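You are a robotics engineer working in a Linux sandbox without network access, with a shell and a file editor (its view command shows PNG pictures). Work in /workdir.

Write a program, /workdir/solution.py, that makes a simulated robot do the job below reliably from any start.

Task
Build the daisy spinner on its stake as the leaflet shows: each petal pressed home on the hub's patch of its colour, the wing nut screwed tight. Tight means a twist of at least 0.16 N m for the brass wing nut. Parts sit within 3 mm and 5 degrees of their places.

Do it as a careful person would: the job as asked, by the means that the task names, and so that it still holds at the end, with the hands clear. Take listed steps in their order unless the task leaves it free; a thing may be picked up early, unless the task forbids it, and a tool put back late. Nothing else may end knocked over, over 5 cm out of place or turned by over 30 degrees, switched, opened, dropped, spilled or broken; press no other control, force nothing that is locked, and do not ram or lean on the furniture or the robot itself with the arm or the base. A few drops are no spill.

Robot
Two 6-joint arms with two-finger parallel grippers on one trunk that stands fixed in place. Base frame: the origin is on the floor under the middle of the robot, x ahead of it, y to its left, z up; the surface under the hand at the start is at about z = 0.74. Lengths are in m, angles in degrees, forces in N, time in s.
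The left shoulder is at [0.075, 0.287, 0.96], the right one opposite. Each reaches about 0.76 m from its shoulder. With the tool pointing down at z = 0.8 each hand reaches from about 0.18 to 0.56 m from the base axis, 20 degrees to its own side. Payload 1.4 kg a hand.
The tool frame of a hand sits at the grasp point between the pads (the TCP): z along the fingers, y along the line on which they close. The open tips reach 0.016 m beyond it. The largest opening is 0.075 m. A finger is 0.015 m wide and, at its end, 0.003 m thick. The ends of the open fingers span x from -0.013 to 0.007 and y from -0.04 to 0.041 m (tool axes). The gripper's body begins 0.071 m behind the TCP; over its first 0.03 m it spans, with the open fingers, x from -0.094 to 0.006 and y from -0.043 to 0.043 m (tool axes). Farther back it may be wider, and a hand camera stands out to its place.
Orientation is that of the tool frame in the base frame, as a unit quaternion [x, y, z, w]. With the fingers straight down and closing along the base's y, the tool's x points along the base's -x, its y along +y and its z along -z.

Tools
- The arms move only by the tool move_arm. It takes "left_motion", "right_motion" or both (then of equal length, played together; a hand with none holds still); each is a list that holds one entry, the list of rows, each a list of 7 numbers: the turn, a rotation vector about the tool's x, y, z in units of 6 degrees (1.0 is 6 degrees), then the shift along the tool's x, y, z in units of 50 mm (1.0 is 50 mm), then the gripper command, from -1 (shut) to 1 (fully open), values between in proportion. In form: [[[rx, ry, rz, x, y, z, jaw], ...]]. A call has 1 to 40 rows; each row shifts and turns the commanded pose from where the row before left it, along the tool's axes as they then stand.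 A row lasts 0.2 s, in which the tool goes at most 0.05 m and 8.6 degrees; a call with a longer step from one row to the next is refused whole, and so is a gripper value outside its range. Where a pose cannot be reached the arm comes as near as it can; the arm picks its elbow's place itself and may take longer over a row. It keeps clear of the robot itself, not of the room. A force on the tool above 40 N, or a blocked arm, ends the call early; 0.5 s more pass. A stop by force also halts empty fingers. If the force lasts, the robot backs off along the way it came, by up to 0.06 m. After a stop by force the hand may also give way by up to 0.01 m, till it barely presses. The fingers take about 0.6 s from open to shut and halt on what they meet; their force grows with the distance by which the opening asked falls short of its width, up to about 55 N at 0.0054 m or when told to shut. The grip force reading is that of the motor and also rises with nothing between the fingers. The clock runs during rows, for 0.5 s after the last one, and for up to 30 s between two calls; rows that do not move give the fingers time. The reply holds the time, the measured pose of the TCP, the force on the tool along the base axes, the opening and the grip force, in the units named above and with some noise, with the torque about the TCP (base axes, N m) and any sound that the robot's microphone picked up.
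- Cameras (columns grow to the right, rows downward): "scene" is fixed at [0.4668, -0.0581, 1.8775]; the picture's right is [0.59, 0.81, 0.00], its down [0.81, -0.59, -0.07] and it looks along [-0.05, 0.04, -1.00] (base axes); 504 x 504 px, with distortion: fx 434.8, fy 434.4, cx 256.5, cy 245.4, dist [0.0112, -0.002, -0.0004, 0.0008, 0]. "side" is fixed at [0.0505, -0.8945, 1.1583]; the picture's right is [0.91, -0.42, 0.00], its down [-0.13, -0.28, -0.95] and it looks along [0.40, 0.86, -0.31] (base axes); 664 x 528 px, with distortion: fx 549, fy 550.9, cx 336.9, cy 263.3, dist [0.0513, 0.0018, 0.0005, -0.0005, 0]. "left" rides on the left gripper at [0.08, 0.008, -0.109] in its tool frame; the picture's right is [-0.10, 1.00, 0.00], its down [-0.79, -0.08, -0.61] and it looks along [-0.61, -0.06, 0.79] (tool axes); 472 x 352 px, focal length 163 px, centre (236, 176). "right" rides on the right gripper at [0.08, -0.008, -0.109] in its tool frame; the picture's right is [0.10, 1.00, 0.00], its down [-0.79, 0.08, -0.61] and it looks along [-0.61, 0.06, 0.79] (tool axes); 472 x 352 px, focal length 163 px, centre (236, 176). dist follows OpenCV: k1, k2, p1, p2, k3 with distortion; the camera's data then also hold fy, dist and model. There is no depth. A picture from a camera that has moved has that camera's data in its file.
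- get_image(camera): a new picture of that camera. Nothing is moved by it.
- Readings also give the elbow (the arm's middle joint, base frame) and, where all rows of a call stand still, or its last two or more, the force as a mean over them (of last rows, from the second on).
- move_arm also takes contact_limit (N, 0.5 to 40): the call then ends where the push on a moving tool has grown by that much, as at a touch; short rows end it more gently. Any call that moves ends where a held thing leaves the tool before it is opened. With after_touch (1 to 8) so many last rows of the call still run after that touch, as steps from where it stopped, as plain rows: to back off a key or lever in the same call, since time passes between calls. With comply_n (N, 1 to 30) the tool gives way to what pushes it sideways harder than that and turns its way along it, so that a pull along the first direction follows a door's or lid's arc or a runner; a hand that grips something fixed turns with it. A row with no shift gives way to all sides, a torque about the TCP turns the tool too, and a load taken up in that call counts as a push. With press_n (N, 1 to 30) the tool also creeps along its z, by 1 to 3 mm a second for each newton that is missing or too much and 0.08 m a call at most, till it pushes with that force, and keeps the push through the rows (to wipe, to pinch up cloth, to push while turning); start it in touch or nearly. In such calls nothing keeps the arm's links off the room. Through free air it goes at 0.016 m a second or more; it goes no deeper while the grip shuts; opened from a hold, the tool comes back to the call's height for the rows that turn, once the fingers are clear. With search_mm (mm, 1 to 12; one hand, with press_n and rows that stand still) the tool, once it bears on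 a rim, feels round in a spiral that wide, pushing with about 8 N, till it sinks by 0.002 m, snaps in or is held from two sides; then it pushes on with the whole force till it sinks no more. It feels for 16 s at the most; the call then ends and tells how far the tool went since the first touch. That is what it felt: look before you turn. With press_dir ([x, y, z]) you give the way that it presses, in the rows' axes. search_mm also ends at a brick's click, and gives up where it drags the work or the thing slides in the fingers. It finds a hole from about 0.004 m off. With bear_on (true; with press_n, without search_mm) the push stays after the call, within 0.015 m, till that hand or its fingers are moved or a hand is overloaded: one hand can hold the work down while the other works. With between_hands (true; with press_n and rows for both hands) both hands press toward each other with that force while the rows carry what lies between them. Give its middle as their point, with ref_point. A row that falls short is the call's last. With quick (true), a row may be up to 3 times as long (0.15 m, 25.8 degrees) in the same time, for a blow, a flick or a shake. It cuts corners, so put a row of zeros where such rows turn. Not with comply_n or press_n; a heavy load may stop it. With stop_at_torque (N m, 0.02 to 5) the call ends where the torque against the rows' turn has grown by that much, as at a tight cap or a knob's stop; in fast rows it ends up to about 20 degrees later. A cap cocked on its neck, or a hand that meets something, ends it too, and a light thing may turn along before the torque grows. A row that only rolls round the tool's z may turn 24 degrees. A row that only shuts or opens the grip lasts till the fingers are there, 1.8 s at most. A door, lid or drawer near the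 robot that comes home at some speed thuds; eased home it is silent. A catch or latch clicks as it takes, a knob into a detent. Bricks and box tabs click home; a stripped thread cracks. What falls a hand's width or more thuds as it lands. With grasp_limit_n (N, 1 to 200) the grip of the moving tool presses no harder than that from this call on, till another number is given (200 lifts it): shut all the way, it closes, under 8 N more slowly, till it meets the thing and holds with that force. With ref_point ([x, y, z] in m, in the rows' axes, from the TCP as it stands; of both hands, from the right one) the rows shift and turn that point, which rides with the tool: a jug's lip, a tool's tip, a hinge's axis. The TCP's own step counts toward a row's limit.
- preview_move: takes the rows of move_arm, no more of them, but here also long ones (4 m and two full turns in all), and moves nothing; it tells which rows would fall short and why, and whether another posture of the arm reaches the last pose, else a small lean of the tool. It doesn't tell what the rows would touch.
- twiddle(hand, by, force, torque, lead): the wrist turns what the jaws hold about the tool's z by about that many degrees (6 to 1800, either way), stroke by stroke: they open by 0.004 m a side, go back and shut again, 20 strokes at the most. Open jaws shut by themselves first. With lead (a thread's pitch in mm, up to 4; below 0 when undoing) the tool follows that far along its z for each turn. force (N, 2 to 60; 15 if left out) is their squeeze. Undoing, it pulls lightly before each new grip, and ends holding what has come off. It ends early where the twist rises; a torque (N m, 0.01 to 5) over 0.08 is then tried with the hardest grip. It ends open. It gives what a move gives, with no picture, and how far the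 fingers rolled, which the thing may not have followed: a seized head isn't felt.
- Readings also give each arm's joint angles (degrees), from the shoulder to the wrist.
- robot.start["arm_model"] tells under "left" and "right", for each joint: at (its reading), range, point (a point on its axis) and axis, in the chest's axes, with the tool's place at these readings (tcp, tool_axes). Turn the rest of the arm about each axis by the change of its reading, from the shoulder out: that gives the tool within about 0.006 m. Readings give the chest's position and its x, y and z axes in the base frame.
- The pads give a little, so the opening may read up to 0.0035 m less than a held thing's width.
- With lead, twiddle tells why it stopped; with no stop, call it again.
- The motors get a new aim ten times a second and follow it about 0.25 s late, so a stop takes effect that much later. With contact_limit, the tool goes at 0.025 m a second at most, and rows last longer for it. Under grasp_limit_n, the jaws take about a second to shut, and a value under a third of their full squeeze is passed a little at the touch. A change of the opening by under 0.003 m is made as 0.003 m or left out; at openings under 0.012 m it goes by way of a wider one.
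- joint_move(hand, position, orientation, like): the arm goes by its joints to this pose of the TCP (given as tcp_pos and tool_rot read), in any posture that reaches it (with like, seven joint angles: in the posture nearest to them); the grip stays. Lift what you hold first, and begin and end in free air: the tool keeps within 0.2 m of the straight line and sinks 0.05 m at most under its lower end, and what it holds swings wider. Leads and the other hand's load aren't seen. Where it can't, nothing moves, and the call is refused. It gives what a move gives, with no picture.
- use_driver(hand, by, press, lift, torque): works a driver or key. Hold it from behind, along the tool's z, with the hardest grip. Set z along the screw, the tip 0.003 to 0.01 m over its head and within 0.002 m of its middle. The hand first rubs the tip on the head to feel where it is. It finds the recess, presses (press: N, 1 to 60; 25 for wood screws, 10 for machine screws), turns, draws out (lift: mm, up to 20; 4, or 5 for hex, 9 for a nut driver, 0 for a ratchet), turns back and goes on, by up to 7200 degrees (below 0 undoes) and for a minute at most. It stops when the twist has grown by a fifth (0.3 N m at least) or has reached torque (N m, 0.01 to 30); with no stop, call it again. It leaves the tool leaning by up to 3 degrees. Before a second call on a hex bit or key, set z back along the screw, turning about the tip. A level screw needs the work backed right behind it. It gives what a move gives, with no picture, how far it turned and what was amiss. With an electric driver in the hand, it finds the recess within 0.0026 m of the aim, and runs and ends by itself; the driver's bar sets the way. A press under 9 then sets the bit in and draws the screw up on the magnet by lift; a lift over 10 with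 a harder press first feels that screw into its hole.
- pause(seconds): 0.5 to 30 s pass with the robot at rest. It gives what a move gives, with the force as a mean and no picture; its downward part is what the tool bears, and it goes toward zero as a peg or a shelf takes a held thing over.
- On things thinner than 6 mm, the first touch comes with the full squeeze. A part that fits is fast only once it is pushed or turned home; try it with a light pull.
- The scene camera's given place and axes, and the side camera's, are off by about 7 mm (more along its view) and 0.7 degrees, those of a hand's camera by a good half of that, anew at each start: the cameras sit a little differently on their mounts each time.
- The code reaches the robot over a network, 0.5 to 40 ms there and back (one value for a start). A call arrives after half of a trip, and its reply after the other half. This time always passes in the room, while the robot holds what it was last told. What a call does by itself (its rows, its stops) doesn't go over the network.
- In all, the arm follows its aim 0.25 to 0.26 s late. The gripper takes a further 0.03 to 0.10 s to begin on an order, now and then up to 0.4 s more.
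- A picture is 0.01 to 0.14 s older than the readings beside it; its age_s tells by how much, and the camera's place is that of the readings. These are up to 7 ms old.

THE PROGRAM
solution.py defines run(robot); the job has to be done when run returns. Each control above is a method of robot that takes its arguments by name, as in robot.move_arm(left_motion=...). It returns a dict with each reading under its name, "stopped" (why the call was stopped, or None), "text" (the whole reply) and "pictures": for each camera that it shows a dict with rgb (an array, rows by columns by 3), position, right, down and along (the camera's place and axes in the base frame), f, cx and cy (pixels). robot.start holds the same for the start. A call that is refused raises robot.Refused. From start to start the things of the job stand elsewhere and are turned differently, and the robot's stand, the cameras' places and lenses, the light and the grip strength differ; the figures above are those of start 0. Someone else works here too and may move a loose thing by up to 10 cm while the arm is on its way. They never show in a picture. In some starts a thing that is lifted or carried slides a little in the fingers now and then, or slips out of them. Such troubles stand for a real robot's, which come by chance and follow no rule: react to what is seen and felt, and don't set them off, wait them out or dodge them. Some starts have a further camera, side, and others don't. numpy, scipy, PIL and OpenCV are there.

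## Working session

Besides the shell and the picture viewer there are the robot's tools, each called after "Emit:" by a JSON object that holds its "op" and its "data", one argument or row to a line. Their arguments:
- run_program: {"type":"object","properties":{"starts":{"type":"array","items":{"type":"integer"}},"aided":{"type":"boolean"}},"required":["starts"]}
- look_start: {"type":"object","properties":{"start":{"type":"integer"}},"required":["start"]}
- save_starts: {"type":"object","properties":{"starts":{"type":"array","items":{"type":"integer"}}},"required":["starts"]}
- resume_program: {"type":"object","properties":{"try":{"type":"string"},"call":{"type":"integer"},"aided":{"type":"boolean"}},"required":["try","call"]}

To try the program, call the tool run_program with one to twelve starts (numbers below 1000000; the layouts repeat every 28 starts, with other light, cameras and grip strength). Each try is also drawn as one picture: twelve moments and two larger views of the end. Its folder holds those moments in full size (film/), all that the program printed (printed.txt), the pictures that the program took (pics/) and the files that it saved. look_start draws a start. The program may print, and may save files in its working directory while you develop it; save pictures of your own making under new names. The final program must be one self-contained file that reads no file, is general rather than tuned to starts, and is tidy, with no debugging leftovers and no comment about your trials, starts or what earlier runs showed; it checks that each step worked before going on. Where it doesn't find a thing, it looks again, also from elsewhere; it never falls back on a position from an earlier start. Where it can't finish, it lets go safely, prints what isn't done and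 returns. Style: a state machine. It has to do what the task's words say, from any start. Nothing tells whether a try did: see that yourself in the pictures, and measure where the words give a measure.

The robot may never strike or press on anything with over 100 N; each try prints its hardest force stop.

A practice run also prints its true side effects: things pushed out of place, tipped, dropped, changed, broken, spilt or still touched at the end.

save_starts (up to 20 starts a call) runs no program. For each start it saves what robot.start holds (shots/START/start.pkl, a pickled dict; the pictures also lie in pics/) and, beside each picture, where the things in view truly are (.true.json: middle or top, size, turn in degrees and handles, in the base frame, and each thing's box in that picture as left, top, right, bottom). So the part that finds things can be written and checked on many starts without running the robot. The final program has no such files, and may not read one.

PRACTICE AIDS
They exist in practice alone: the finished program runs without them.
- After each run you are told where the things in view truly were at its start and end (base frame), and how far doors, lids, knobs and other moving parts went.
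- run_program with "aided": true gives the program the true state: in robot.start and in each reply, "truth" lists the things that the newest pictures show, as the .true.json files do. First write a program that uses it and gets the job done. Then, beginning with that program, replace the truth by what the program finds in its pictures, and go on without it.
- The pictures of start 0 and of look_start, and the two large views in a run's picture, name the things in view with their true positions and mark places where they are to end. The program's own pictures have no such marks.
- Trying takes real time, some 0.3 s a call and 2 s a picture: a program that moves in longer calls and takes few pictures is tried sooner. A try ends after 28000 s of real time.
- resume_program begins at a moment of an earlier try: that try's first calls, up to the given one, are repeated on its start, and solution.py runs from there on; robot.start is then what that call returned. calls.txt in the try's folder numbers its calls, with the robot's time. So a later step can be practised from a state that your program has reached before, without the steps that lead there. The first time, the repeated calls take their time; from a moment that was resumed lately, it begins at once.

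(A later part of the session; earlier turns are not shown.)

```bash
cd /workdir; cat dev/r.py; cat dev/lg.sh; ls runs/050_start26; ls runs/050_start26/ck | sort -n | tr '\n' ' '; grep -n "centre" runs/050_start26/log.txt | cut -c1-200 | head -40
```

```text
"""dev run harness: log.txt with details, checkpoints ck/<call>.pkl at each state; RESUME=(run,call) goes on from one"""
exec(open('/workdir/dev/d.py').read())
import io, resource, traceback
LOG=open('log.txt','w',buffering=1) if START is not None else sys.stdout
def log(*a): print(*a,file=LOG)
def fmt(v):
    if isinstance(v,np.ndarray) and v.shape==(4,4): return str(ypr(v).round(1))
    if isinstance(v,(float,np.floating)): return '%.4g'%v
    if isinstance(v,(tuple,list)): return '('+','.join(fmt(x) for x in v[:4])+')'
    if isinstance(v,(str,bool,int,type(None),np.bool_)): return str(v)
    if isinstance(v,Arm): return v.side
    if isinstance(v,Grip): return 'G(p%.0f %s o%.0f)'%(math.asin(np.clip(v.pose[0,2],-1,1))/DEG,(apply(v.pose,TIP*Z)*1000).round(),v.opening*1000)
    return '.'
R={}
def trace(cls,name,extra=None):
    if START is None: return
    f=getattr(cls,name)
    def g(self,*a,**k):
        pre=extra(self,a,None) if extra else None
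        r=f(self,*a,**k); log('   [%d] %s %s -> %s %s'%(R['r'].n,name,' '.join(fmt(x) for x in a if fmt(x).strip('(.,)')),fmt(r),extra(self,a,pre) if extra else '')); return r
    setattr(cls,name,g)
def _held(s,a,pre): return s.held if pre is None else 'chg %s plan %s w%.1f'%(tw(inv(pre)@s.held).round(1),tw(s.grip.pose@s.held).round(1),s.arm.width*1000)
trace(Hands,'check_hold',_held)
trace(Spinner,'track',lambda s,a,pre:'' if pre is None else fmt(s.places['hub' if s.built else 'stake']))
trace(Scene,'update',lambda s,a,pre:'' if pre is None else fmt(s.places.get(a[0]))+(' rib %.1f'%s.ribs[a[0]] if a[0] in PATCHES else ''))
trace(Builder,'sight_seat',lambda s,a,pre:'' if pre is None else 'rel %s'%tw(inv(s.scene.places['hub']@mounting(s.part))@s.held_at()).round(1))
trace(Scene,'bare'); trace(Hands,'sight'); trace(Builder,'hop'); trace(Builder,'release_nut'); trace(Builder,'tighten_nut'); trace(Builder,'see_nut',lambda s,a,pre:'' if pre is None else fmt(s.scene.places['nut']))
trace(Route,'best_take'); trace(Route,'best_push'); trace(Route,'best_put'); trace(Arm,'find_mount')
trace(Arm,'grip',lambda s,a,pre:'' if pre is None else 'w%.1f'%(s.width*1000))
def _mv(s,a,pre): return '' if pre is None else 'miss %s F%s'%(((apply(s.pose,TIP*Z)-apply(a[0],TIP*Z))*1000).round(1),s.force.round())
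_move=Arm.move
def move(s,T,pace=0.1,free=True):
    _move(s,T,pace,free)
    if not free: log('   [%d] down %s'%(R['r'].n,_mv(s,[T],1)))
Arm.move=move
_settle=Arm.settle
def settle(s,T,*a):
    n=R['r'].n; _settle(s,T,*a); log('   [%d] settle x%d %s'%(R['r'].n,R['r'].n-n,_mv(s,[T],1)))
Arm.settle=settle
_look=Arm.look
def look(s):
    p=_look(s); os.makedirs('ck',exist_ok=True); open('ck/pics.txt','a').write('%d %.5f %s\n'%(R['r'].n,s.width,' '.join('%.6f'%v for v in p.pose.ravel()))); return p
Arm.look=look
exec(open('/workdir/dev/pic.py').read())
class Spy2(Spy):
    def __getattr__(s,name):
        def f(**k):
            r=getattr(s.r,name)(**k); s.n+=1; s.last=r; s.t=r.get('time_s',s.__dict__.get('t',0))
            s.truth.update({t['name']:t for t in r.get('truth',[])})
            if r.get('stopped') or 'heard' in r['text']: log('   ! [%d]'%s.n,r.get('stopped'),r.get('heard'),[l for l in r['text'].split('\n') if 'heard' in l])
            return r
        return f
class Pk(pickle.Pickler):
    def persistent_id(s,o):
        if isinstance(o,Spy): return 'robot'
        if isinstance(o,type) and globals().get(o.__name__) is o and o.__module__ not in ('builtins','numpy'): return o.__name__
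class Un(pickle.Unpickler):
    def persistent_load(s,i): return R.get('r') if i=='robot' else globals()[i]
def load_ck(run,call):
    job,name=Un(open(f'/workdir/runs/{run}/ck/{call}.pkl','rb')).load()
    job.__dict__.setdefault('over',False); job.scene.__dict__.setdefault('ribs',dict.fromkeys(PATCHES,-SLIGHT))
    for a in job.hands.arms: a.__dict__.setdefault('adrift',False)
    g=job.hands.grip
    if g is not None and 'for_building' in g.__dict__: g.finishing=g.__dict__.pop('for_building')
    return job,name
_step=Job.step; SEQ=[]; STOP=None
def step(job,state):
    r=R['r']; os.makedirs('ck',exist_ok=True); job.hands.arms and [setattr(a,'reply',{k:v for k,v in a.reply.items() if k!='pictures'}) for a in job.hands.arms]
    if not os.path.exists(f'ck/{r.n}.pkl'): Pk(open(f'ck/{r.n}.pkl','wb')).dump((job,state.__name__))
    log('== %d t%.0f cpu%.0f %s %s%s %s'%(r.n,r.__dict__.get('t',0),time.process_time(),state.__name__,job.part,' aside'*job.aside,job.hands.arm and job.hands.arm.side))
    if STOP and STOP(job,state): return None
    def guarded():
        try: return state()
        except (ValueError,LookupError,cv2.error) as e:
            if isinstance(e,job.robot.Refused): raise
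            raise RuntimeError('BUG') from e
    guarded.__name__=state.__name__
    return _step(job,guarded)
Job.step=step
_print=print
def print(*a,**k):
    if 'file' not in k: _print('[%d]'%R['r'].n if 'r' in R else '',*a,file=LOG)
    R['np']=R.get('np',0)+('file' not in k and not str(a[0]).endswith(' is on'))
    if 'file' in k or not str(a[0]).endswith(' is on') and (R['np']<8 or str(a[0]).startswith(('not done','the daisy'))): _print(*(['[%d]'%R['r'].n] if 'r' in R and 'file' not in k else []),*a,**k)
def summary(robot):
    if not robot.truth or STOP: return
    robot.get_image(camera='scene'); t=robot.truth; h=t['spinner hub']; out=[]
    for c in ORDER[1:7]:
        p=t[c+' petal']; d=rot(-Z*(h['yaw']+PATCHES[c])*DEG)@(np.array(p['centre'])-h['centre'])*1000
        out.append('%s %.0f/%.0f/%.0f/%d'%(c[0],d[0]-78,d[1],d[2]-7,(p['yaw']-h['yaw']+180)%360-180))
    s=' '.join(out)+' nutz %.0f'%((t['brass wing nut']['centre'][2]-0.83)*1000); log('SUM',s); _print(s)
if START is None: print=_print
_built=Job.built
def built(job,seat):
    _built(job,seat)
    if job.part in PATCHES and START is not None:
        p=job.hands.arm.look(); H=job.scene.places['hub']; B=[(SHAPES[n],H@mounting(n)) for n in job.spinner.built if n!='hub']
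        H=fit(SHAPES['hub'],H,[p],leeway(1.5,3,3,2.5),(4,*FINE),B)[0]; T=fit(SHAPES[job.part],H@mounting(job.part),[p],leeway(3,4,0.6,0.6),(4,*FINE))[0]
        log('   SEAT',job.part,tw(inv(H@mounting(job.part))@T).round(1))
Job.built=built
RESUME=None
def run(robot):
    R['r']=robot=Spy2(robot)
    try:
        if RESUME is None: Job(robot).run()
        else:
            robot.n=RESUME[1]; job,name=load_ck(*RESUME); job.wake=getattr(job,name); job.run()
    except Exception:
        traceback.print_exc(); traceback.print_exc(file=LOG)
    try: summary(robot)
    except Exception as e: _print('no summary',repr(e))
    _print('cpu %.0f mem %d'%(time.process_time(),resource.getrusage(resource.RUSAGE_SELF).ru_maxrss/1024))
#!/bin/bash
# lg.sh run from to [grep -v pattern]: log lines between two call numbers
awk -v a=$2 -v b=$3 '{ if (match($0,/^== [0-9]+/)) n=substr($0,4,RLENGTH-3)+0; else if (match($0,/\[[0-9]+\]/)) n=substr($0,RSTART+1,RLENGTH-2)+0; if (n>=a && n<=b) print }' /workdir/runs/$1/log.txt | grep -v "${4:-^\$}" | sed 's/  */ /g; s/\[ /[/g' | cut -c1-${W:-170}
calls.txt
ck
film.png
log.txt
printed.txt
solution.py
0.pkl pics.txt 4.pkl 5.pkl 49.pkl 55.pkl 69.pkl 76.pkl 82.pkl 88.pkl 97.pkl 98.pkl 104.pkl 110.pkl 120.pkl 143.pkl 154.pkl 166.pkl 174.pkl 186.pkl 223.pkl 234.pkl 240.pkl 254.pkl 294.pkl 305.pkl 313.pkl 323.pkl 348.pkl 349.pkl 356.pkl 359.pkl 367.pkl 377.pkl 412.pkl 423.pkl 429.pkl 441.pkl 448.pkl 454.pkl 464.pkl 503.pkl 514.pkl 522.pkl 534.pkl 541.pkl 549.pkl 559.pkl 585.pkl 597.pkl 609.pkl 615.pkl 625.pkl 632.pkl 638.pkl 648.pkl 674.pkl 682.pkl 688.pkl 694.pkl 700.pkl 706.pkl 712.pkl 718.pkl 724.pkl 730.pkl 736.pkl 742.pkl 748.pkl 754.pkl 760.pkl 766.pkl 772.pkl 778.pkl 14:   [5] update centre -> 0.9429 [ -1.8   0.    0.  634.3 -16.9 740. ]
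22:   [55] update centre -> 0.8393 [ -5.5   0.    0.  638.6 -13.8 740. ]
43:== 76 t115 cpu13 study centre aside right
44:   [82] update centre -> 0.8599 [ -1.8   0.    0.  671.5  69.7 740. ]
45:== 82 t126 cpu14 choose centre aside right
46:== 82 t126 cpu14 study centre aside right
47:   [88] update centre -> 0.8664 [  0.2   0.    0.  669.5  66.1 740. ]
48:== 88 t134 cpu14 decide centre aside right
50:== 88 t134 cpu16 take centre aside right
51:   [93] sight centre [  0.2   0.    0.  669.5  66.1 740. ] -> [  0.2  -0.7  -0.6 674.4  63.6 742. ] 
52:   [95] sight centre [  0.2  -0.7  -0.6 674.4  63.6 742. ] -> [  0.3  -0.9  -0.7 674.7  63.4 741.8] 
54:   [97] sight centre [  0.3  -0.9  -0.7 674.7  63.4 741.8] -> [ -0.3  -3.2  -1.4 683.5  59.2 741. ] 
56:== 97 t152 cpu16 recover centre aside left
57:== 98 t153 cpu16 calibrate centre aside left
58:== 98 t153 cpu16 choose centre aside left
59:== 98 t153 cpu16 study centre aside left
60:   [104] update centre -> 0.5387 [   4.3  -13.5  -19.5  636.3 -452.3  739.9]
61:== 104 t158 cpu16 choose centre aside left
496:== 674 t795 cpu56 study centre left
497:   [682] update centre -> 0.4948 [   1.1    0.     0.   865.7 -548.7  740. ]
498:== 682 t810 cpu56 choose centre right
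499:== 682 t810 cpu56 study centre right
500:   [688] update centre -> 0.5114 [   0.8    0.     0.   866.1 -550.   740. ]
501:== 688 t820 cpu56 decide centre right
504:[688] decide: there is no way to get hold of the centre
505:== 688 t820 cpu56 recover centre right
506:== 688 t820 cpu57 calibrate centre right
507:== 688 t820 cpu57 choose centre right
508:== 688 t820 cpu57 study centre right
509:   [694] update centre -> 0.513 [  -0.4    0.     0.   865.2 -549.5  740. ]
510:== 694 t827 cpu57 decide centre right
513:[694] decide: there is no way to get hold of the centre
514:== 694 t827 cpu57 recover centre right
515:== 694 t827 cpu57 calibrate centre right
516:== 694 t827 cpu57 choose centre right
517:== 694 t827 cpu57 study centre right
518:   [700] update centre -> 0.5137 [  -1.     0.     0.   867.1 -550.2  740. ]
519:== 700 t834 cpu57 decide centre right
522:[700] decide: there is no way to get hold of the centre
523:== 700 t834 cpu57 recover centre right
```

```bash
cd /workdir; cat src/g_plan.py
```

```text
# ------------------------------------------------------------ room to move

CELL, CORNER, CELLS = 0.002, np.array([-0.1, -0.8]), np.array([550, 800])
# For each grade of room, the clearance (mm) of fingers and load to the side and below, and that of the palm.
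GRADES = ((0, 0, 4), (2, 0.5, 8), (4, 1, 14), (14, 16, 22))
TIGHT, FAIR, AMPLE, PASSING = range(4)
HOVER = 0.05
# The hand camera's place in the tool's frame, and the way in which it has a clear view.
EYE, SIGHT = np.array([0.08, 0, -0.109]), np.array([-0.25, 0, 0.968])
CELL_PLACES = CORNER + CELL * (np.moveaxis(np.indices(CELLS), 0, 2) + 0.5)


def top_view(shape, T):
    """The height of a shape's top over the cells of the map (0 beside it), and the cells that this tile takes."""
    def span(corners):
        cells = (apply(T, corners)[:, :2] - CORNER) / CELL
        return np.clip([cells.min(0) - 1, cells.max(0) + 2], 0, CELLS).astype(int)

    first, last = span(shape.hull)
    tile = np.zeros(last - first, np.float32)
    for planes, corners in zip(shape.pieces, shape.corners):
        (i0, j0), (i1, j1) = span(corners)
        normals = planes[:, :3] @ T[:3, :3].T
        heights = planes[:, 3] + normals @ T[:3, 3] + 0.7 * MM - CELL_PLACES[i0:i1, j0:j1] @ normals[:, :2].T
        heights /= normals[:, 2] + 1e-9
        up = normals[:, 2] + 1e-9 > 0
        top, bottom = heights[..., up].min(2), heights[..., ~up].max(2)
        part = tile[i0 - first[0]:i1 - first[0], j0 - first[1]:j1 - first[1]]
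        np.maximum(part, np.where(top >= bottom, top, 0), out=part)
    return tile, np.s_[first[0]:last[0], first[1]:last[1]]


@functools.lru_cache(64)
def tile_of(name, place):
    return top_view(SHAPES[name], np.frombuffer(place).reshape(4, 4))


@functools.lru_cache(None)
def cloud_of(name):
    return SHAPES[name].cloud(5)


@functools.lru_cache(None)
def hand_clouds(*openings):
    """Points on the fingers, which move between these openings (mm), and on the palm."""
    stretches = [(opening, np.s_[:2], 3.5) for opening in set(openings)]
    stretches += [(opening, np.s_[1:4], 7) for opening in set(openings)] + [(max(openings), np.s_[3:], 11)]
    fingers = [Shape().loft(*finger_sections(side, opening * MM)[levels]).done().cloud(spacing)
               for opening, levels, spacing in stretches for side in (-1, 1)]
    return np.vstack(fingers), palm_shape(max(openings) * MM).cloud(16)


class Relief:
    """The heights of the table and the things on it, each also widened by some margins."""

    def __init__(self, places, fence=None, floor=TABLE):
        heights = np.full(CELLS, floor, np.float32)
        if fence is not None:
            heights[fence] += 0.025
        for name, T in places.items():
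            tile, cells = tile_of(name, T.tobytes())
            np.maximum(heights[cells], tile, out=heights[cells])
        self.widened = {0: heights}
        for step in range(1, 12):
            heights = cv2.dilate(heights, cv2.getStructuringElement(cv2.MORPH_CROSS if step % 2 == 0 else cv2.MORPH_RECT, (3, 3)))
            if any(2 * step in (grade[0], grade[2]) for grade in GRADES):
                self.widened[2 * step] = heights

    def dips(self, points):
        """How deep each point lies under the relief."""
        i, j = np.clip(((points[:, :2] - CORNER) / CELL).astype(int), 0, CELLS - 1).T
        return self.widened[0][i, j] - points[:, 2]

    def depths(self, poses, points, margins):
        """How deep the points dip into the relief at each pose, for each (side, below) margin in mm."""
        depths = np.empty((len(poses), len(margins)))
        for first in range(0, len(poses), 200):
            T = poses[first:first + 200].astype(np.float32)
            x, y, z = np.moveaxis(T[:, :3, :3] @ points.T.astype(np.float32) + T[:, :3, 3:], 1, 0)
            i, j = (np.clip(((v - np.float32(CORNER[k])) / np.float32(CELL)).astype(np.int32), 0, CELLS[k] - 1)
                    for k, v in enumerate((x, y)))
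            cells = i * np.int32(CELLS[1]) + j
            for k, (side, below) in enumerate(margins):
                depths[first:first + 200, k] = (self.widened[side].ravel()[cells] - z).max(1) + below * MM
        return depths

    def lack(self, poses, openings, grades, load=None):
        """How much room the hand lacks at each pose for each grade; below 0 it has that room."""
        fingers, palm = hand_clouds(*(round(opening / MM) for opening in openings))
        fingers = fingers if load is None else np.vstack([fingers, load])
        return np.maximum(self.depths(poses, fingers, [GRADES[g][:2] for g in grades]),
                          self.depths(poses, palm, [GRADES[g][2:] * 2 for g in grades]))


ROBOT_ALONE = Relief({'robot': np.eye(4)}, floor=0.0)


def covers(upper, lower, places):
    """Whether one thing lies or hangs over another."""
    (a, a_cells), (b, b_cells) = (tile_of(name, places[name].tobytes()) for name in (upper, lower))
    shared = [(max(p.start, q.start), min(p.stop, q.stop)) for p, q in zip(a_cells, b_cells)]
    if any(start >= stop for start, stop in shared):
        return False
    a, b = (tile[tuple(slice(start - c.start, stop - c.start) for (start, stop), c in zip(shared, cells))]
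            for tile, cells in ((a, a_cells), (b, b_cells)))
    both = (a > 0) & (b > 0)
    return bool(both.sum() > 12 and np.mean(a[both] - b[both]) > 0)


def strain(arm, poses):
    """What it costs to reach poses and to hover over them: nothing with room in all joints, endless out of reach."""
    q = arm.solve(poses)
    least = np.minimum(arm.room(q), arm.room(arm.solve(shift(z=HOVER) @ poses)) + 2 * DEG) / DEG
    motor_height = poses[:, 2, 3] - poses[:, 2, :3] @ WRIST_TO_TCP + WRIST_MOTOR * np.cos(q[:, 1:4].sum(1)) - TABLE
    return np.where((least > 3) & (motor_height > 0.04), 4 * np.exp((3 - least) / 3.5), np.inf)


def effort(arm, relief, poses, openings):
    """What it costs to bring the hand to each of these poses from above."""
    costs = strain(arm, poses)
    near = np.isfinite(costs)
    short = relief.lack(poses[near], openings, (TIGHT, FAIR, AMPLE)) > 0
    costs[near] += np.where(short[:, 0], np.inf, 3.0 * short[:, 1] + short[:, 2])
    # The robot keeps the hand off its own body by the readings, not by where the hand truly is.
    near = np.isfinite(costs) & (poses[:, 0, 3] + np.minimum(0, poses[:, 0, :3] @ EYE) < 0.25)
    as_read = np.array([forward(arm.side, q) for q in arm.solve(poses[near])]).reshape(-1, 4, 4)
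    costs[near] += np.where(ROBOT_ALONE.lack(as_read, openings, (FAIR,))[:, 0] > 0, np.inf, 0)
    return costs


def raised(side, q, up, back):
    """The joints with the tool higher and nearer to the turret, and the wrist bent as before."""
    q = q.copy()
    goal = forward(side, q)[:3, 3] + (-back * math.cos(q[0]), -back * math.sin(q[0]), up)
    for _ in range(4):
        T = forward(side, q)
        J = T[:3, :3] @ jacobian(side, q)[3:, 1:3]
        q[1:3] += np.linalg.solve(J.T @ J + 1e-4 * np.eye(2), J.T @ (goal - T[:3, 3]))
        q[1:3] = np.clip(q[1:3], LOW[1:3] + 3 * DEG, HIGH[1:3] - 3 * DEG)
    return q


def ways(arm, relief, goal, load=None):
    """Ways from where the arm stands to a posture that touch nothing, the shortest and roomiest first."""
    start, found = arm.joints, []
    lifts = ((0, 0), (0.03, 0), (0.07, 0.01), (0.12, 0.04), (0.06, -0.05), (0.18, 0))
    for first, second in [(a, b) for a in lifts for b in lifts if a == b or (0, 0) in (a, b)]:
        stops = [start, raised(arm.side, start, *first), raised(arm.side, goal, *second), goal]
        way = [q for a, b in zip(stops, stops[1:]) if abs(a - b).max() > 1e-3 for q in arm.arc(b, a)] or [goal]
        steps = np.array([start] + way)
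        samples = np.vstack([steps[:-1] + s * np.diff(steps, axis=0) for s in (0.25, 0.5, 0.75, 1)])
        lack = relief.lack(np.array([arm.true_pose(q, 0) for q in samples]), (arm.width, arm.opening), (TIGHT, PASSING), load)
        ends = relief.lack(np.array([arm.pose, arm.true_pose(goal, 0)]), (arm.width, arm.opening), (TIGHT, PASSING), load)
        if lack[:, 0].max() <= max(0, ends[0, 0]):
            found.append((len(way) + 60 * np.maximum(lack[:, 1], 0).sum() + 1500 * max(0, lack[:, 1].max() - max(0, *ends[:, 1])), way))
            if lack[:, 1].max() <= 0 and first == second:
                break
    return [way for _, way in sorted(found, key=lambda option: option[0])]


# ------------------------------------------------------- grips and regrips

def tool_pose(yaw, pitch, tips=(0, 0, 0)):
    """The tool's pose with its fingertips at a point. With no yaw and a positive pitch they lean ahead, along x."""
    return pose(rot(Z * yaw) @ rot(-Y * pitch) @ np.diag([-1.0, 1, -1]), tips) @ shift(-0.7 * MM, 0, -TIP)


def outward(arm, point):
    """The heading from the arm's turret to a point."""
    return heading(point - TURRET * (1, SIDES[arm.side], 1))


def leaning(arm, point, lean, yaw, pitch=0, roll=0):
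    """The tool's axes, turned by some degrees from upright and then leant so that the fingers point away from the turret."""
    return (rot(Z * outward(arm, point)) @ rot(-Y * lean * DEG) @ rot(Z * yaw * DEG) @ rot(X * roll * DEG)
            @ tool_pose(0, pitch * DEG)[:3, :3])


@dataclass
class Grip:
    """A way to hold a part: the tool's pose in the part's frame, and the opening (m) before and after shutting."""
    pose: np.ndarray
    opening: float
    width: float
    force: float
    cost: float
    finishing: bool = False
    on_table: bool = False

    @property
    def release(self):
        return min(self.opening - 0.001, self.width + 0.0085)


# How a petal rests on the table, the right way up and overturned.
PETAL_RESTS = {False: turn(X, -13 * DEG), True: turn(Y, 2.5 * DEG) @ turn(X, 159 * DEG)}


def overturned(name, T):
    return bool(name in PATCHES and (T @ BLADE)[2, 2] < 0)


@functools.lru_cache(None)
def grips_for(name, over=False):
    if over:
        return [replace(grip, pose=OVER @ grip.pose, finishing=grip.pose[0, 2] > 0.55 and grip.pose[0, 3] < 0.01)
                for grip in grips_for(name) if not grip.on_table]
    grips = []

    def add(T, opening, width, *rest, **flags):
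        fingers, palm = (SHAPES[name].distance(apply(T, cloud)).min() for cloud in hand_clouds(opening))
        if fingers > 1 * MM and palm > 5 * MM:
            grips.append(Grip(T, opening * MM, width * MM, *rest, **flags))

    def tool(yaw, pitch, *tips):
        return tool_pose(yaw * DEG, pitch * DEG, np.array(tips) * MM)

    if name == 'nut':
        for yaw in (90, 270):
            for pitch in range(-130, 131, 10):
                lean = min(abs(abs(pitch) - 90), 45) * DEG
                add(tool(yaw, pitch, 0, 0, 17) @ shift(z=(7 - 5.3 * math.sin(lean)) / math.cos(lean) * MM), 58, 45.2, 20, 0.5)
        for yaw in (0, 180):
            for pitch in (-27, -15, 0, 12, 24, 36):
                add(tool(yaw, pitch, 0, 0, 4 + abs(pitch) / 24), 31, 16.5, 30, (pitch / 25) ** 2, pitch > -20)
                for side in (0, 180):
                    behind = 5 * math.tan((22 - pitch) * DEG) * math.cos(yaw * DEG)
                    add(turn(Z, side * DEG) @ turn(X, -90 * DEG) @ tool(yaw, pitch, -behind, -9, -4.5), 38, 15, 20, 4 + (pitch / 25) ** 2)
    elif name in PATCHES:
        for yaw in (0, 180):
            for pitch in (-25, -12, 0, 12, 24, 36, 44, 50):
                for x, opening, cost in ((1, 28, 0), (1, 22, 1.5), (13, 28, 0.3), (24, 28, 0.5), (24, 22, 2), (11, 42, 1)):
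                    add(tool(yaw, pitch, x, 0, 5 + abs(pitch) / 46), opening, 13.3, 200, cost + (pitch / 35) ** 2, x == 1 and -20 < pitch < 40)
                for x in (76, 86):
                    flat = inv(set_down(name, PETAL_RESTS[False])) @ shift(z=TABLE)
                    add(flat @ tool(yaw, pitch, x, 1.6, 1 + 6 * abs(math.sin(pitch * DEG))), 60, 45, 12, 9 + (pitch / 35) ** 2, on_table=True)
    else:
        for yaw in range(0, 360, 30):
            for pitch in (-25, -15, 0, 14, 28, 40, 48):
                if name == 'hub':
                    add(tool(yaw, pitch, 0, 0, 16 + abs(pitch) / 40), 31, 23, 30, (pitch / 30) ** 2 + (0.5 if yaw % 60 else 0), -20 < pitch < 45)
                else:
                    for opening, cost in ((70, 0), (64, 1.5)):
                        add(tool(yaw, pitch, 0, 0, 4 + abs(pitch) / 40), opening, 53.5, 30, cost + (pitch / 35) ** 2, -20 < pitch < 45)
    return grips


def kind_of(name):
    return 'petal' if name in PATCHES else name


def set_down(name, T):
    """A pose raised or lowered till the thing stands on the table."""
    return shift(z=TABLE - apply(T, SHAPES[name].hull)[:, 2].min()) @ T


def at_rest(name, T):
    """The pose of a thing that lies on the bare table about as it does at T."""
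    R, pivot = rot(Z * heading(T[:3, 0])), SHAPES[name].middle
    if name == 'nut' and T[2, 2] < 0.7:
        R = frame(T[:3, 2] * (1, 1, 0), T[:3, 0])[:3, :3]
    elif name in PATCHES:
        R, pivot = R @ PETAL_RESTS[overturned(name, T)][:3, :3], PETAL_TIP if T[2, 0] < -0.6 else pivot
    return set_down(name, pose(R, apply(T, pivot) - R @ pivot))


@functools.lru_cache(None)
def rests_for(name, over=False):
    """How a part can rest on the table, about the origin, and from which poses it settles into that (with a cost)."""
    def resting(*options):
        poses = [(set_down(name, T @ shift(-SHAPES[name].middle[0])), cost) for T, cost in options]
        return poses[0][0], poses

    if name == 'nut':
        return [resting(*((turn(X, angle * DEG), (angle / 16) ** 2) for angle in (0, 10, -10, 19, -19, 27, -27))),
                resting((turn(X, 90 * DEG), 1))]
    if name in PATCHES:
        return [resting((PETAL_RESTS[over], 0), (turn(X, over * math.pi), 0.3))]
    return [resting((np.eye(4), 0))]


def free_frames(name, rest, relief):
    """The places and turns on the table at which a resting part has room, each with a cost if that room is scant."""
    frames = np.array([pose(rot(Z * yaw * DEG), (x, y, 0)) for x, y in free_spots(relief) for yaw in range(0, 360, 30)]).reshape(-1, 4, 4)
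    crowded = relief.depths(shift(z=0.002) @ frames @ rest, cloud_of(name), ((8, 0), (14, 0))) > 0
    return zip(frames[~crowded[:, 0]], crowded[~crowded[:, 0], 1])


def topplings(name, relief):
    """Poses in which a petal stands aslant on its tip so that it tips over the right way up, each with a cost."""
    rest = rests_for(name)[0][0]
    slants = [(set_down(name, shift(-SHAPES[name].middle[0]) @ about(PETAL_TIP, rot(Y * slant * DEG))), (slant / 45) ** 2)
              for slant in (50, 58, 66, 74)]
    return [(place @ T, cost + scant) for place, scant in free_frames(name, rest, relief) for T, cost in slants]


def stances(name, T, relief, skews=(0,)):
    """The poses into which the shutting fingers can turn a part that lies at T, with a cost and whether that is sure."""
    if name == 'nut' and abs(T[2, 2]) < 0.7:
        return [(frame(T[:3, 2] * (1, 1, 0), np.cross(Z, T[:3, 2]) * np.sign(T[2, 1] + 1e-9), T[:3, 3]), 0.0, True)]
    if name not in PATCHES:
        return [(T, 0.0, True)]
    if overturned(name, T):
        return [(stance @ OVER, *rest) for stance, *rest in stances(name, T @ OVER, relief, skews)]
    roll, options = math.atan2(T[2, 1], T[2, 2]) / DEG, []
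    for skew in skews:
        swept = np.array([about(apply(T, BAR), rot(Z * part * skew * DEG)) @ T for part in (0, 0.33, 0.67, 1)])
        depths = relief.depths(swept, cloud_of(name), ((0, 0),))[:, 0]
        if depths.max() > max(0, depths[0]) + 2 * MM:
            continue
        most = 14 if skew else 21
        for to in sorted({np.clip(roll, -most, most), -most, -7, 0, 11, most}, key=lambda to: abs(to - roll)):
            rise = max(0.0, 0.0137 * abs(math.sin(to * DEG)) - 0.004)
            options.append((shift(z=rise) @ swept[-1] @ about(BAR, rot(X * (to - roll) * DEG)),
                            min(abs(to - roll), 40) / 13 + (to / 16) ** 2 + abs(skew) / 10, abs(to - roll) < 25 and not skew))
    return options


def repeats(arm, poses, failed):
    """What it costs to try poses of the tool that are like some that failed."""
    apart = [np.linalg.norm((poses - tool)[..., :3, :] * (1, 1, 1, 15), axis=(-2, -1)) for who, tool in failed if who is arm]
    return sum((8 * np.exp(-distance / 0.4) for distance in apart), np.zeros(poses.shape[:-2]))


REGRIP = 6.0
PUSHES = np.arange(0, 0.095, 0.01)
# The lean and the yaw (degrees) with which the shut fingers may push.
SLANTS = [(lean, yaw) for lean in (-25, -12, 0, 15, 30, 42, 52, 58) for yaw in (0, -45, 45, -90, 90)]
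ROUGH_TILTS = np.radians([(0, 0, 0), (-45, 0, 0), (-25, 0, 0), (-13, 0, 0), (25, 0, 0), (48, 0, 0), (0, 15, 0), (0, -15, 0)])


def shoves(name, T):
    """The points at which a part may be pushed, the directions, and how each of them moves it step by step.

    A petal that is pushed at its bar swings about the place where its blade rests.
    """
    if name in PATCHES:
        pivot, aside = apply(T, 0.08 * X), unit(np.cross(Z, T[:3, 0]))
        options = [(apply(T, (x, 0, 0.006)), -sense * aside, [about(pivot, rot(Z * sense * length / 0.07)) for length in PUSHES])
                   for x in (0, 0.014, 0.026) for sense in (1, -1)]
    else:
        options = [(apply(T, 0.009 * Z), direction, [shift(*length * direction) for length in PUSHES]) for direction in ring(1, 0)]
    return [np.array(column) for column in zip(*options)]


class Route:
    """The cheapest way to bring a part to one of its goals, if need be by setting it down to take it anew.

    The goals are the poses in which it is built in or, for an overturned petal, those from which it is tipped over.
    """

    def __init__(self, name, over, arms, places, off_table=None, goals=(), goal_places=None, failed=()):
        self.name, self.over, self.arms, self.grips, self.failed = name, over, arms, grips_for(name, over), failed
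        self.places, self.off_table, self.rests = places, off_table, None
        self.relief, self.spot_relief = Relief(places), Relief({**places, 'rotor': places['stake']}, off_table)
        self.goals = topplings(name, self.spot_relief) if over else goals
        self.goal_relief = self.spot_relief if over or not goals else Relief(goal_places)

    def efforts(self, arm, relief, poses, grips, letting_go=False):
        """The cost of each grip on the part at each pose."""
        costs = np.empty((len(poses), len(grips)))
        for opening, width in {(grip.opening, grip.width) for grip in grips}:
            k = [i for i, grip in enumerate(grips) if (grip.opening, grip.width) == (opening, width)]
            tools = np.asarray(poses)[:, None] @ np.array([grips[i].pose for i in k])
            openings = (grips[k[0]].release, width) if letting_go else (opening, width + 0.004)
            costs[:, k] = effort(arm, relief, tools.reshape(-1, 4, 4), openings).reshape(len(poses), -1)
            costs[:, k] += repeats(arm, tools, self.failed)
        return costs

    def finishing(self, arm, grips):
        """The cost of ending the route with each grip, at each goal."""
        costs, able = np.full((len(self.goals), len(grips)), np.inf), [k for k, grip in enumerate(grips) if grip.finishing]
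        costs[:, able] = self.efforts(arm, self.goal_relief, [T for T, _ in self.goals], [grips[k] for k in able], letting_go=True)
        return costs + np.array([[cost] for _, cost in self.goals])

    def find_rests(self):
        """Finds the free places to set the part down, and the cost of going on from each."""
        if self.rests is not None:
            return
        rests, drops = [], []
        for rest, options in rests_for(self.name, self.over):
            for place, scant in free_frames(self.name, rest, self.spot_relief):
                drops += [(place @ T, cost + scant, len(rests)) for T, cost in options]
                rests.append(place @ rest)
        if not rests:
            raise Setback(f'there is no free place to set down the {self.name}')
        self.rests = np.array(rests)
        self.drops, self.drop_costs, self.drop_rests = (np.array(column) for column in zip(*drops))
        self.puts = {arm: self.efforts(arm, self.spot_relief, self.drops, self.grips) + self.drop_costs[:, None] for arm in self.arms}
        first = np.unique(self.drop_rests, return_index=True)[1]
        takes = {arm: self.puts[arm][first] + [grip.cost for grip in self.grips] for arm in self.arms}
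        ends = {arm: self.finishing(arm, self.grips).min(0) for arm in self.arms}
        self.values = np.full(len(rests), np.inf)
        for _ in range(3):
            onward = {arm: np.minimum(ends[arm], self.relaying(arm)) for arm in self.arms}
            self.values = np.min([(takes[arm] + onward[arm]).min(1) for arm in self.arms], axis=0)
        self.values = np.minimum(self.values, 10 * REGRIP)

    def relaying(self, arm):
        """The cost of going on with each grip by way of setting the part down."""
        return REGRIP + (self.puts[arm] + self.values[self.drop_rests, None]).min(0)

    def takes(self, T, options):
        """The cost of taking a part that lies at T, for each arm, each of its stances and each grip."""
        poses = np.array([stance for stance, _, _ in options])
        costs = np.array([self.efforts(arm, self.relief, poses, self.grips) for arm in self.arms])
        costs += np.array([[cost] for _, cost, _ in options]) + [grip.cost for grip in self.grips]
        if self.name in PATCHES:
            own, lies_flat = Relief({self.name: T}), gap(T, at_rest(self.name, T))[1] < 3 * DEG
            for k, grip in enumerate(self.grips):
                fingers = hand_clouds(round(grip.opening / MM))[0]
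                costs[:, own.depths(poses @ grip.pose, fingers, ((0, 0),))[:, 0] > 0, k] = np.inf
                if grip.on_table:
                    costs[:, [not lies_flat or gap(stance, T)[1] > 1 * DEG for stance in poses], k] = np.inf
        return costs

    def can_take(self, T):
        return bool(np.isfinite(self.takes(T, stances(self.name, T, self.relief))).any())

    def best_take(self, T, aside):
        """The cost of the whole route, and the arm, grip and stance with which to take the part."""
        best = (np.inf, None, None, None)
        for skews in [(0,), (20, -20, 38, -38)][:1 + (self.name in PATCHES)]:
            options = stances(self.name, T, self.relief, skews)
            if best[0] < 2.5 * REGRIP or not options:
                break
            takes = self.takes(T, options)
            onward = np.array([self.finishing(arm, self.grips).min(0) for arm in self.arms])[:, None]
            onward = onward + [[0 if sure and not aside else np.inf] for _, _, sure in options]
            if np.isfinite(takes).any() and (takes + onward).min() > takes.min() + REGRIP:
                self.find_rests()
                onward = np.minimum(onward, [[self.relaying(arm)] for arm in self.arms])
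            costs = takes + onward
            arm, stance, grip = np.unravel_index(costs.argmin(), costs.shape)
            if costs.min() < best[0]:
                best = (float(costs.min()), self.arms[arm], self.grips[grip], options[stance][0])
        return best

    def pushers(self, arm, T, points, directions, moves):
        """The poses of the shut fingers for each shove, each slant of the hand and each step, and the slants' costs."""
        fingers = hand_clouds(0)[0]
        tools = np.array([pose(leaning(arm, points[0], *slant)) @ shift(z=-TIP) for slant in SLANTS])
        tools[:, 2, 3] += [TABLE + 0.002 - apply(tool, fingers)[:, 2].min() for tool in tools]
        backs = np.array([[shift(*(point - back * direction)[:2]) for back in np.arange(0.075, 0, -0.003)]
                          for point, direction in zip(points, directions)])
        poses = backs[:, None] @ tools[:, None]
        touching = Relief({self.name: T}).depths(poses.reshape(-1, 4, 4), fingers[fingers[:, 2] > -0.04], ((4, 0),)) > 0
        last = np.maximum(touching.reshape(poses.shape[:3]).argmax(2) - 1, 0)
        poses = np.take_along_axis(poses, last[..., None, None, None], 2).repeat(len(PUSHES), 2)
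        poses[..., :3, 3] += (np.einsum('ksij,kj->ksi', moves[..., :3, :3], points) + moves[..., :3, 3] - points[:, None])[:, None]
        return poses, np.where(last > 0, [(lean / 45) ** 2 + abs(yaw) / 180 for lean, yaw in SLANTS], np.inf)

    def awkwardness(self, poses):
        """How far some poses of the part lie out of the band in which the arms work well."""
        farness = np.min([arm.distance(poses[..., :3, 3]) for arm in self.arms], 0)
        return np.maximum(0, farness - 0.55) + np.maximum(0, 0.27 - poses[..., 0, 3])

    def best_push(self, T):
        """The cost of pushing the part to where it is better to take, the arm, its poses, and how the part is moved."""
        points, directions, moves = shoves(self.name, T)
        fenced, best = Relief(self.places, self.off_table), (np.inf, None, None, None)
        dips = fenced.depths((moves @ T).reshape(-1, 4, 4), cloud_of(self.name), ((0, -2.5), (8, -2.5))).reshape(*moves.shape[:2], 2)
        caught = np.maximum.accumulate(dips[..., 0] > np.maximum(0, dips[0, 0, 0] + 0.0025 - PUSHES / 5), 1)
        values = np.where(caught, np.inf, 25 * PUSHES + 0.4 * np.cumsum(dips[..., 1] > 0, 1))
        values[:, :2] = values[:, 4::2] = np.inf
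        free = np.isfinite(values)
        if not free.any():
            return best
        ends = moves[free] @ at_rest(self.name, T)
        takes = [(self.efforts(arm, self.relief, ends, self.grips) + [grip.cost for grip in self.grips]).min(1) for arm in self.arms]
        nearer = np.where(self.awkwardness(ends) < self.awkwardness(T) - 0.01, 12 + 100 * self.awkwardness(ends), np.inf)
        values[free] += np.min([*takes, nearer], 0)
        for arm in self.arms:
            poses, costs = self.pushers(arm, T, points, directions, moves)
            efforts = effort(arm, self.relief, poses.reshape(-1, 4, 4), (0,)).reshape(poses.shape[:3])
            costs = (costs + repeats(arm, poses[:, :, 0], self.failed))[..., None] + values[:, None] + np.maximum.accumulate(efforts, 2)
            shove, slant, step = np.unravel_index(costs.argmin(), costs.shape)
            if costs.min() < best[0]:
                best = (float(costs.min()), arm, poses[shove, slant, :step + 1], moves[shove, step])
        return best

    def rough_drops(self):
        """Slanted and raised poses from which the part falls into each rest: the poses, their costs and their rests."""
        middle = SHAPES[self.name].middle
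        drops = [(shift(z=lift) @ set_down(self.name, rest @ about(middle, rot(tilt))),
                  3 + np.linalg.norm(tilt) / (15 * DEG) + lift / 0.004, k)
                 for k, rest in enumerate(self.rests) for tilt in ROUGH_TILTS for lift in (0, 0.006)]
        return (np.array(column) for column in zip(*drops))

    def best_put(self, arm, grip, aside):
        """The pose to bring the held part to and, unless it is built in there, the pose that it will come to rest in."""
        def relay(drops, costs, rests):
            costs = costs + self.efforts(arm, self.spot_relief, drops, [grip])[:, 0]
            k = (costs + self.values[rests]).argmin()
            return REGRIP + costs[k] + self.values[rests[k]], drops[k], self.rests[rests[k]]

        ends = self.finishing(arm, [grip])[:, 0] + (np.inf if aside else 0)
        goal = self.goals[ends.argmin()][0]
        options = [(ends.min(), goal, at_rest(self.name, goal) if self.over else None)]
        if ends.min() > REGRIP:
            self.find_rests()
            options.append(relay(self.drops, self.drop_costs, self.drop_rests))
            if min(option[0] for option in options) > self.values.min() + 3 * REGRIP:
                options.append(relay(*self.rough_drops()))
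        cost, drop, rest = min(options, key=lambda option: option[0])
        if not np.isfinite(cost):
            raise Setback(f'the {self.name} cannot be put anywhere with this grip')
        return drop, rest


def free_spots(relief, count=48):
    """Well spread places on the table with the most room around them."""
    x, y = np.moveaxis(CELL_PLACES, 2, 0)
    bare = (relief.widened[0] <= TABLE + 1e-4) & (x > 0.19)
    around = np.minimum(cv2.distanceTransform(bare.astype(np.uint8), cv2.DIST_L2, 5) * CELL, 0.05)
    merit = np.where((around > 0.024) & (x < 0.62) & (abs(y) < 0.52), around - 0.15 * np.hypot(x - 0.36, y), -np.inf)
    spots = []
    while len(spots) < count and np.isfinite(merit.max()):
        k = np.unravel_index(merit.argmax(), merit.shape)
        spots.append((x[k], y[k]))
        merit[np.hypot(x - x[k], y - y[k]) < 0.04] = -np.inf
    return spots
```

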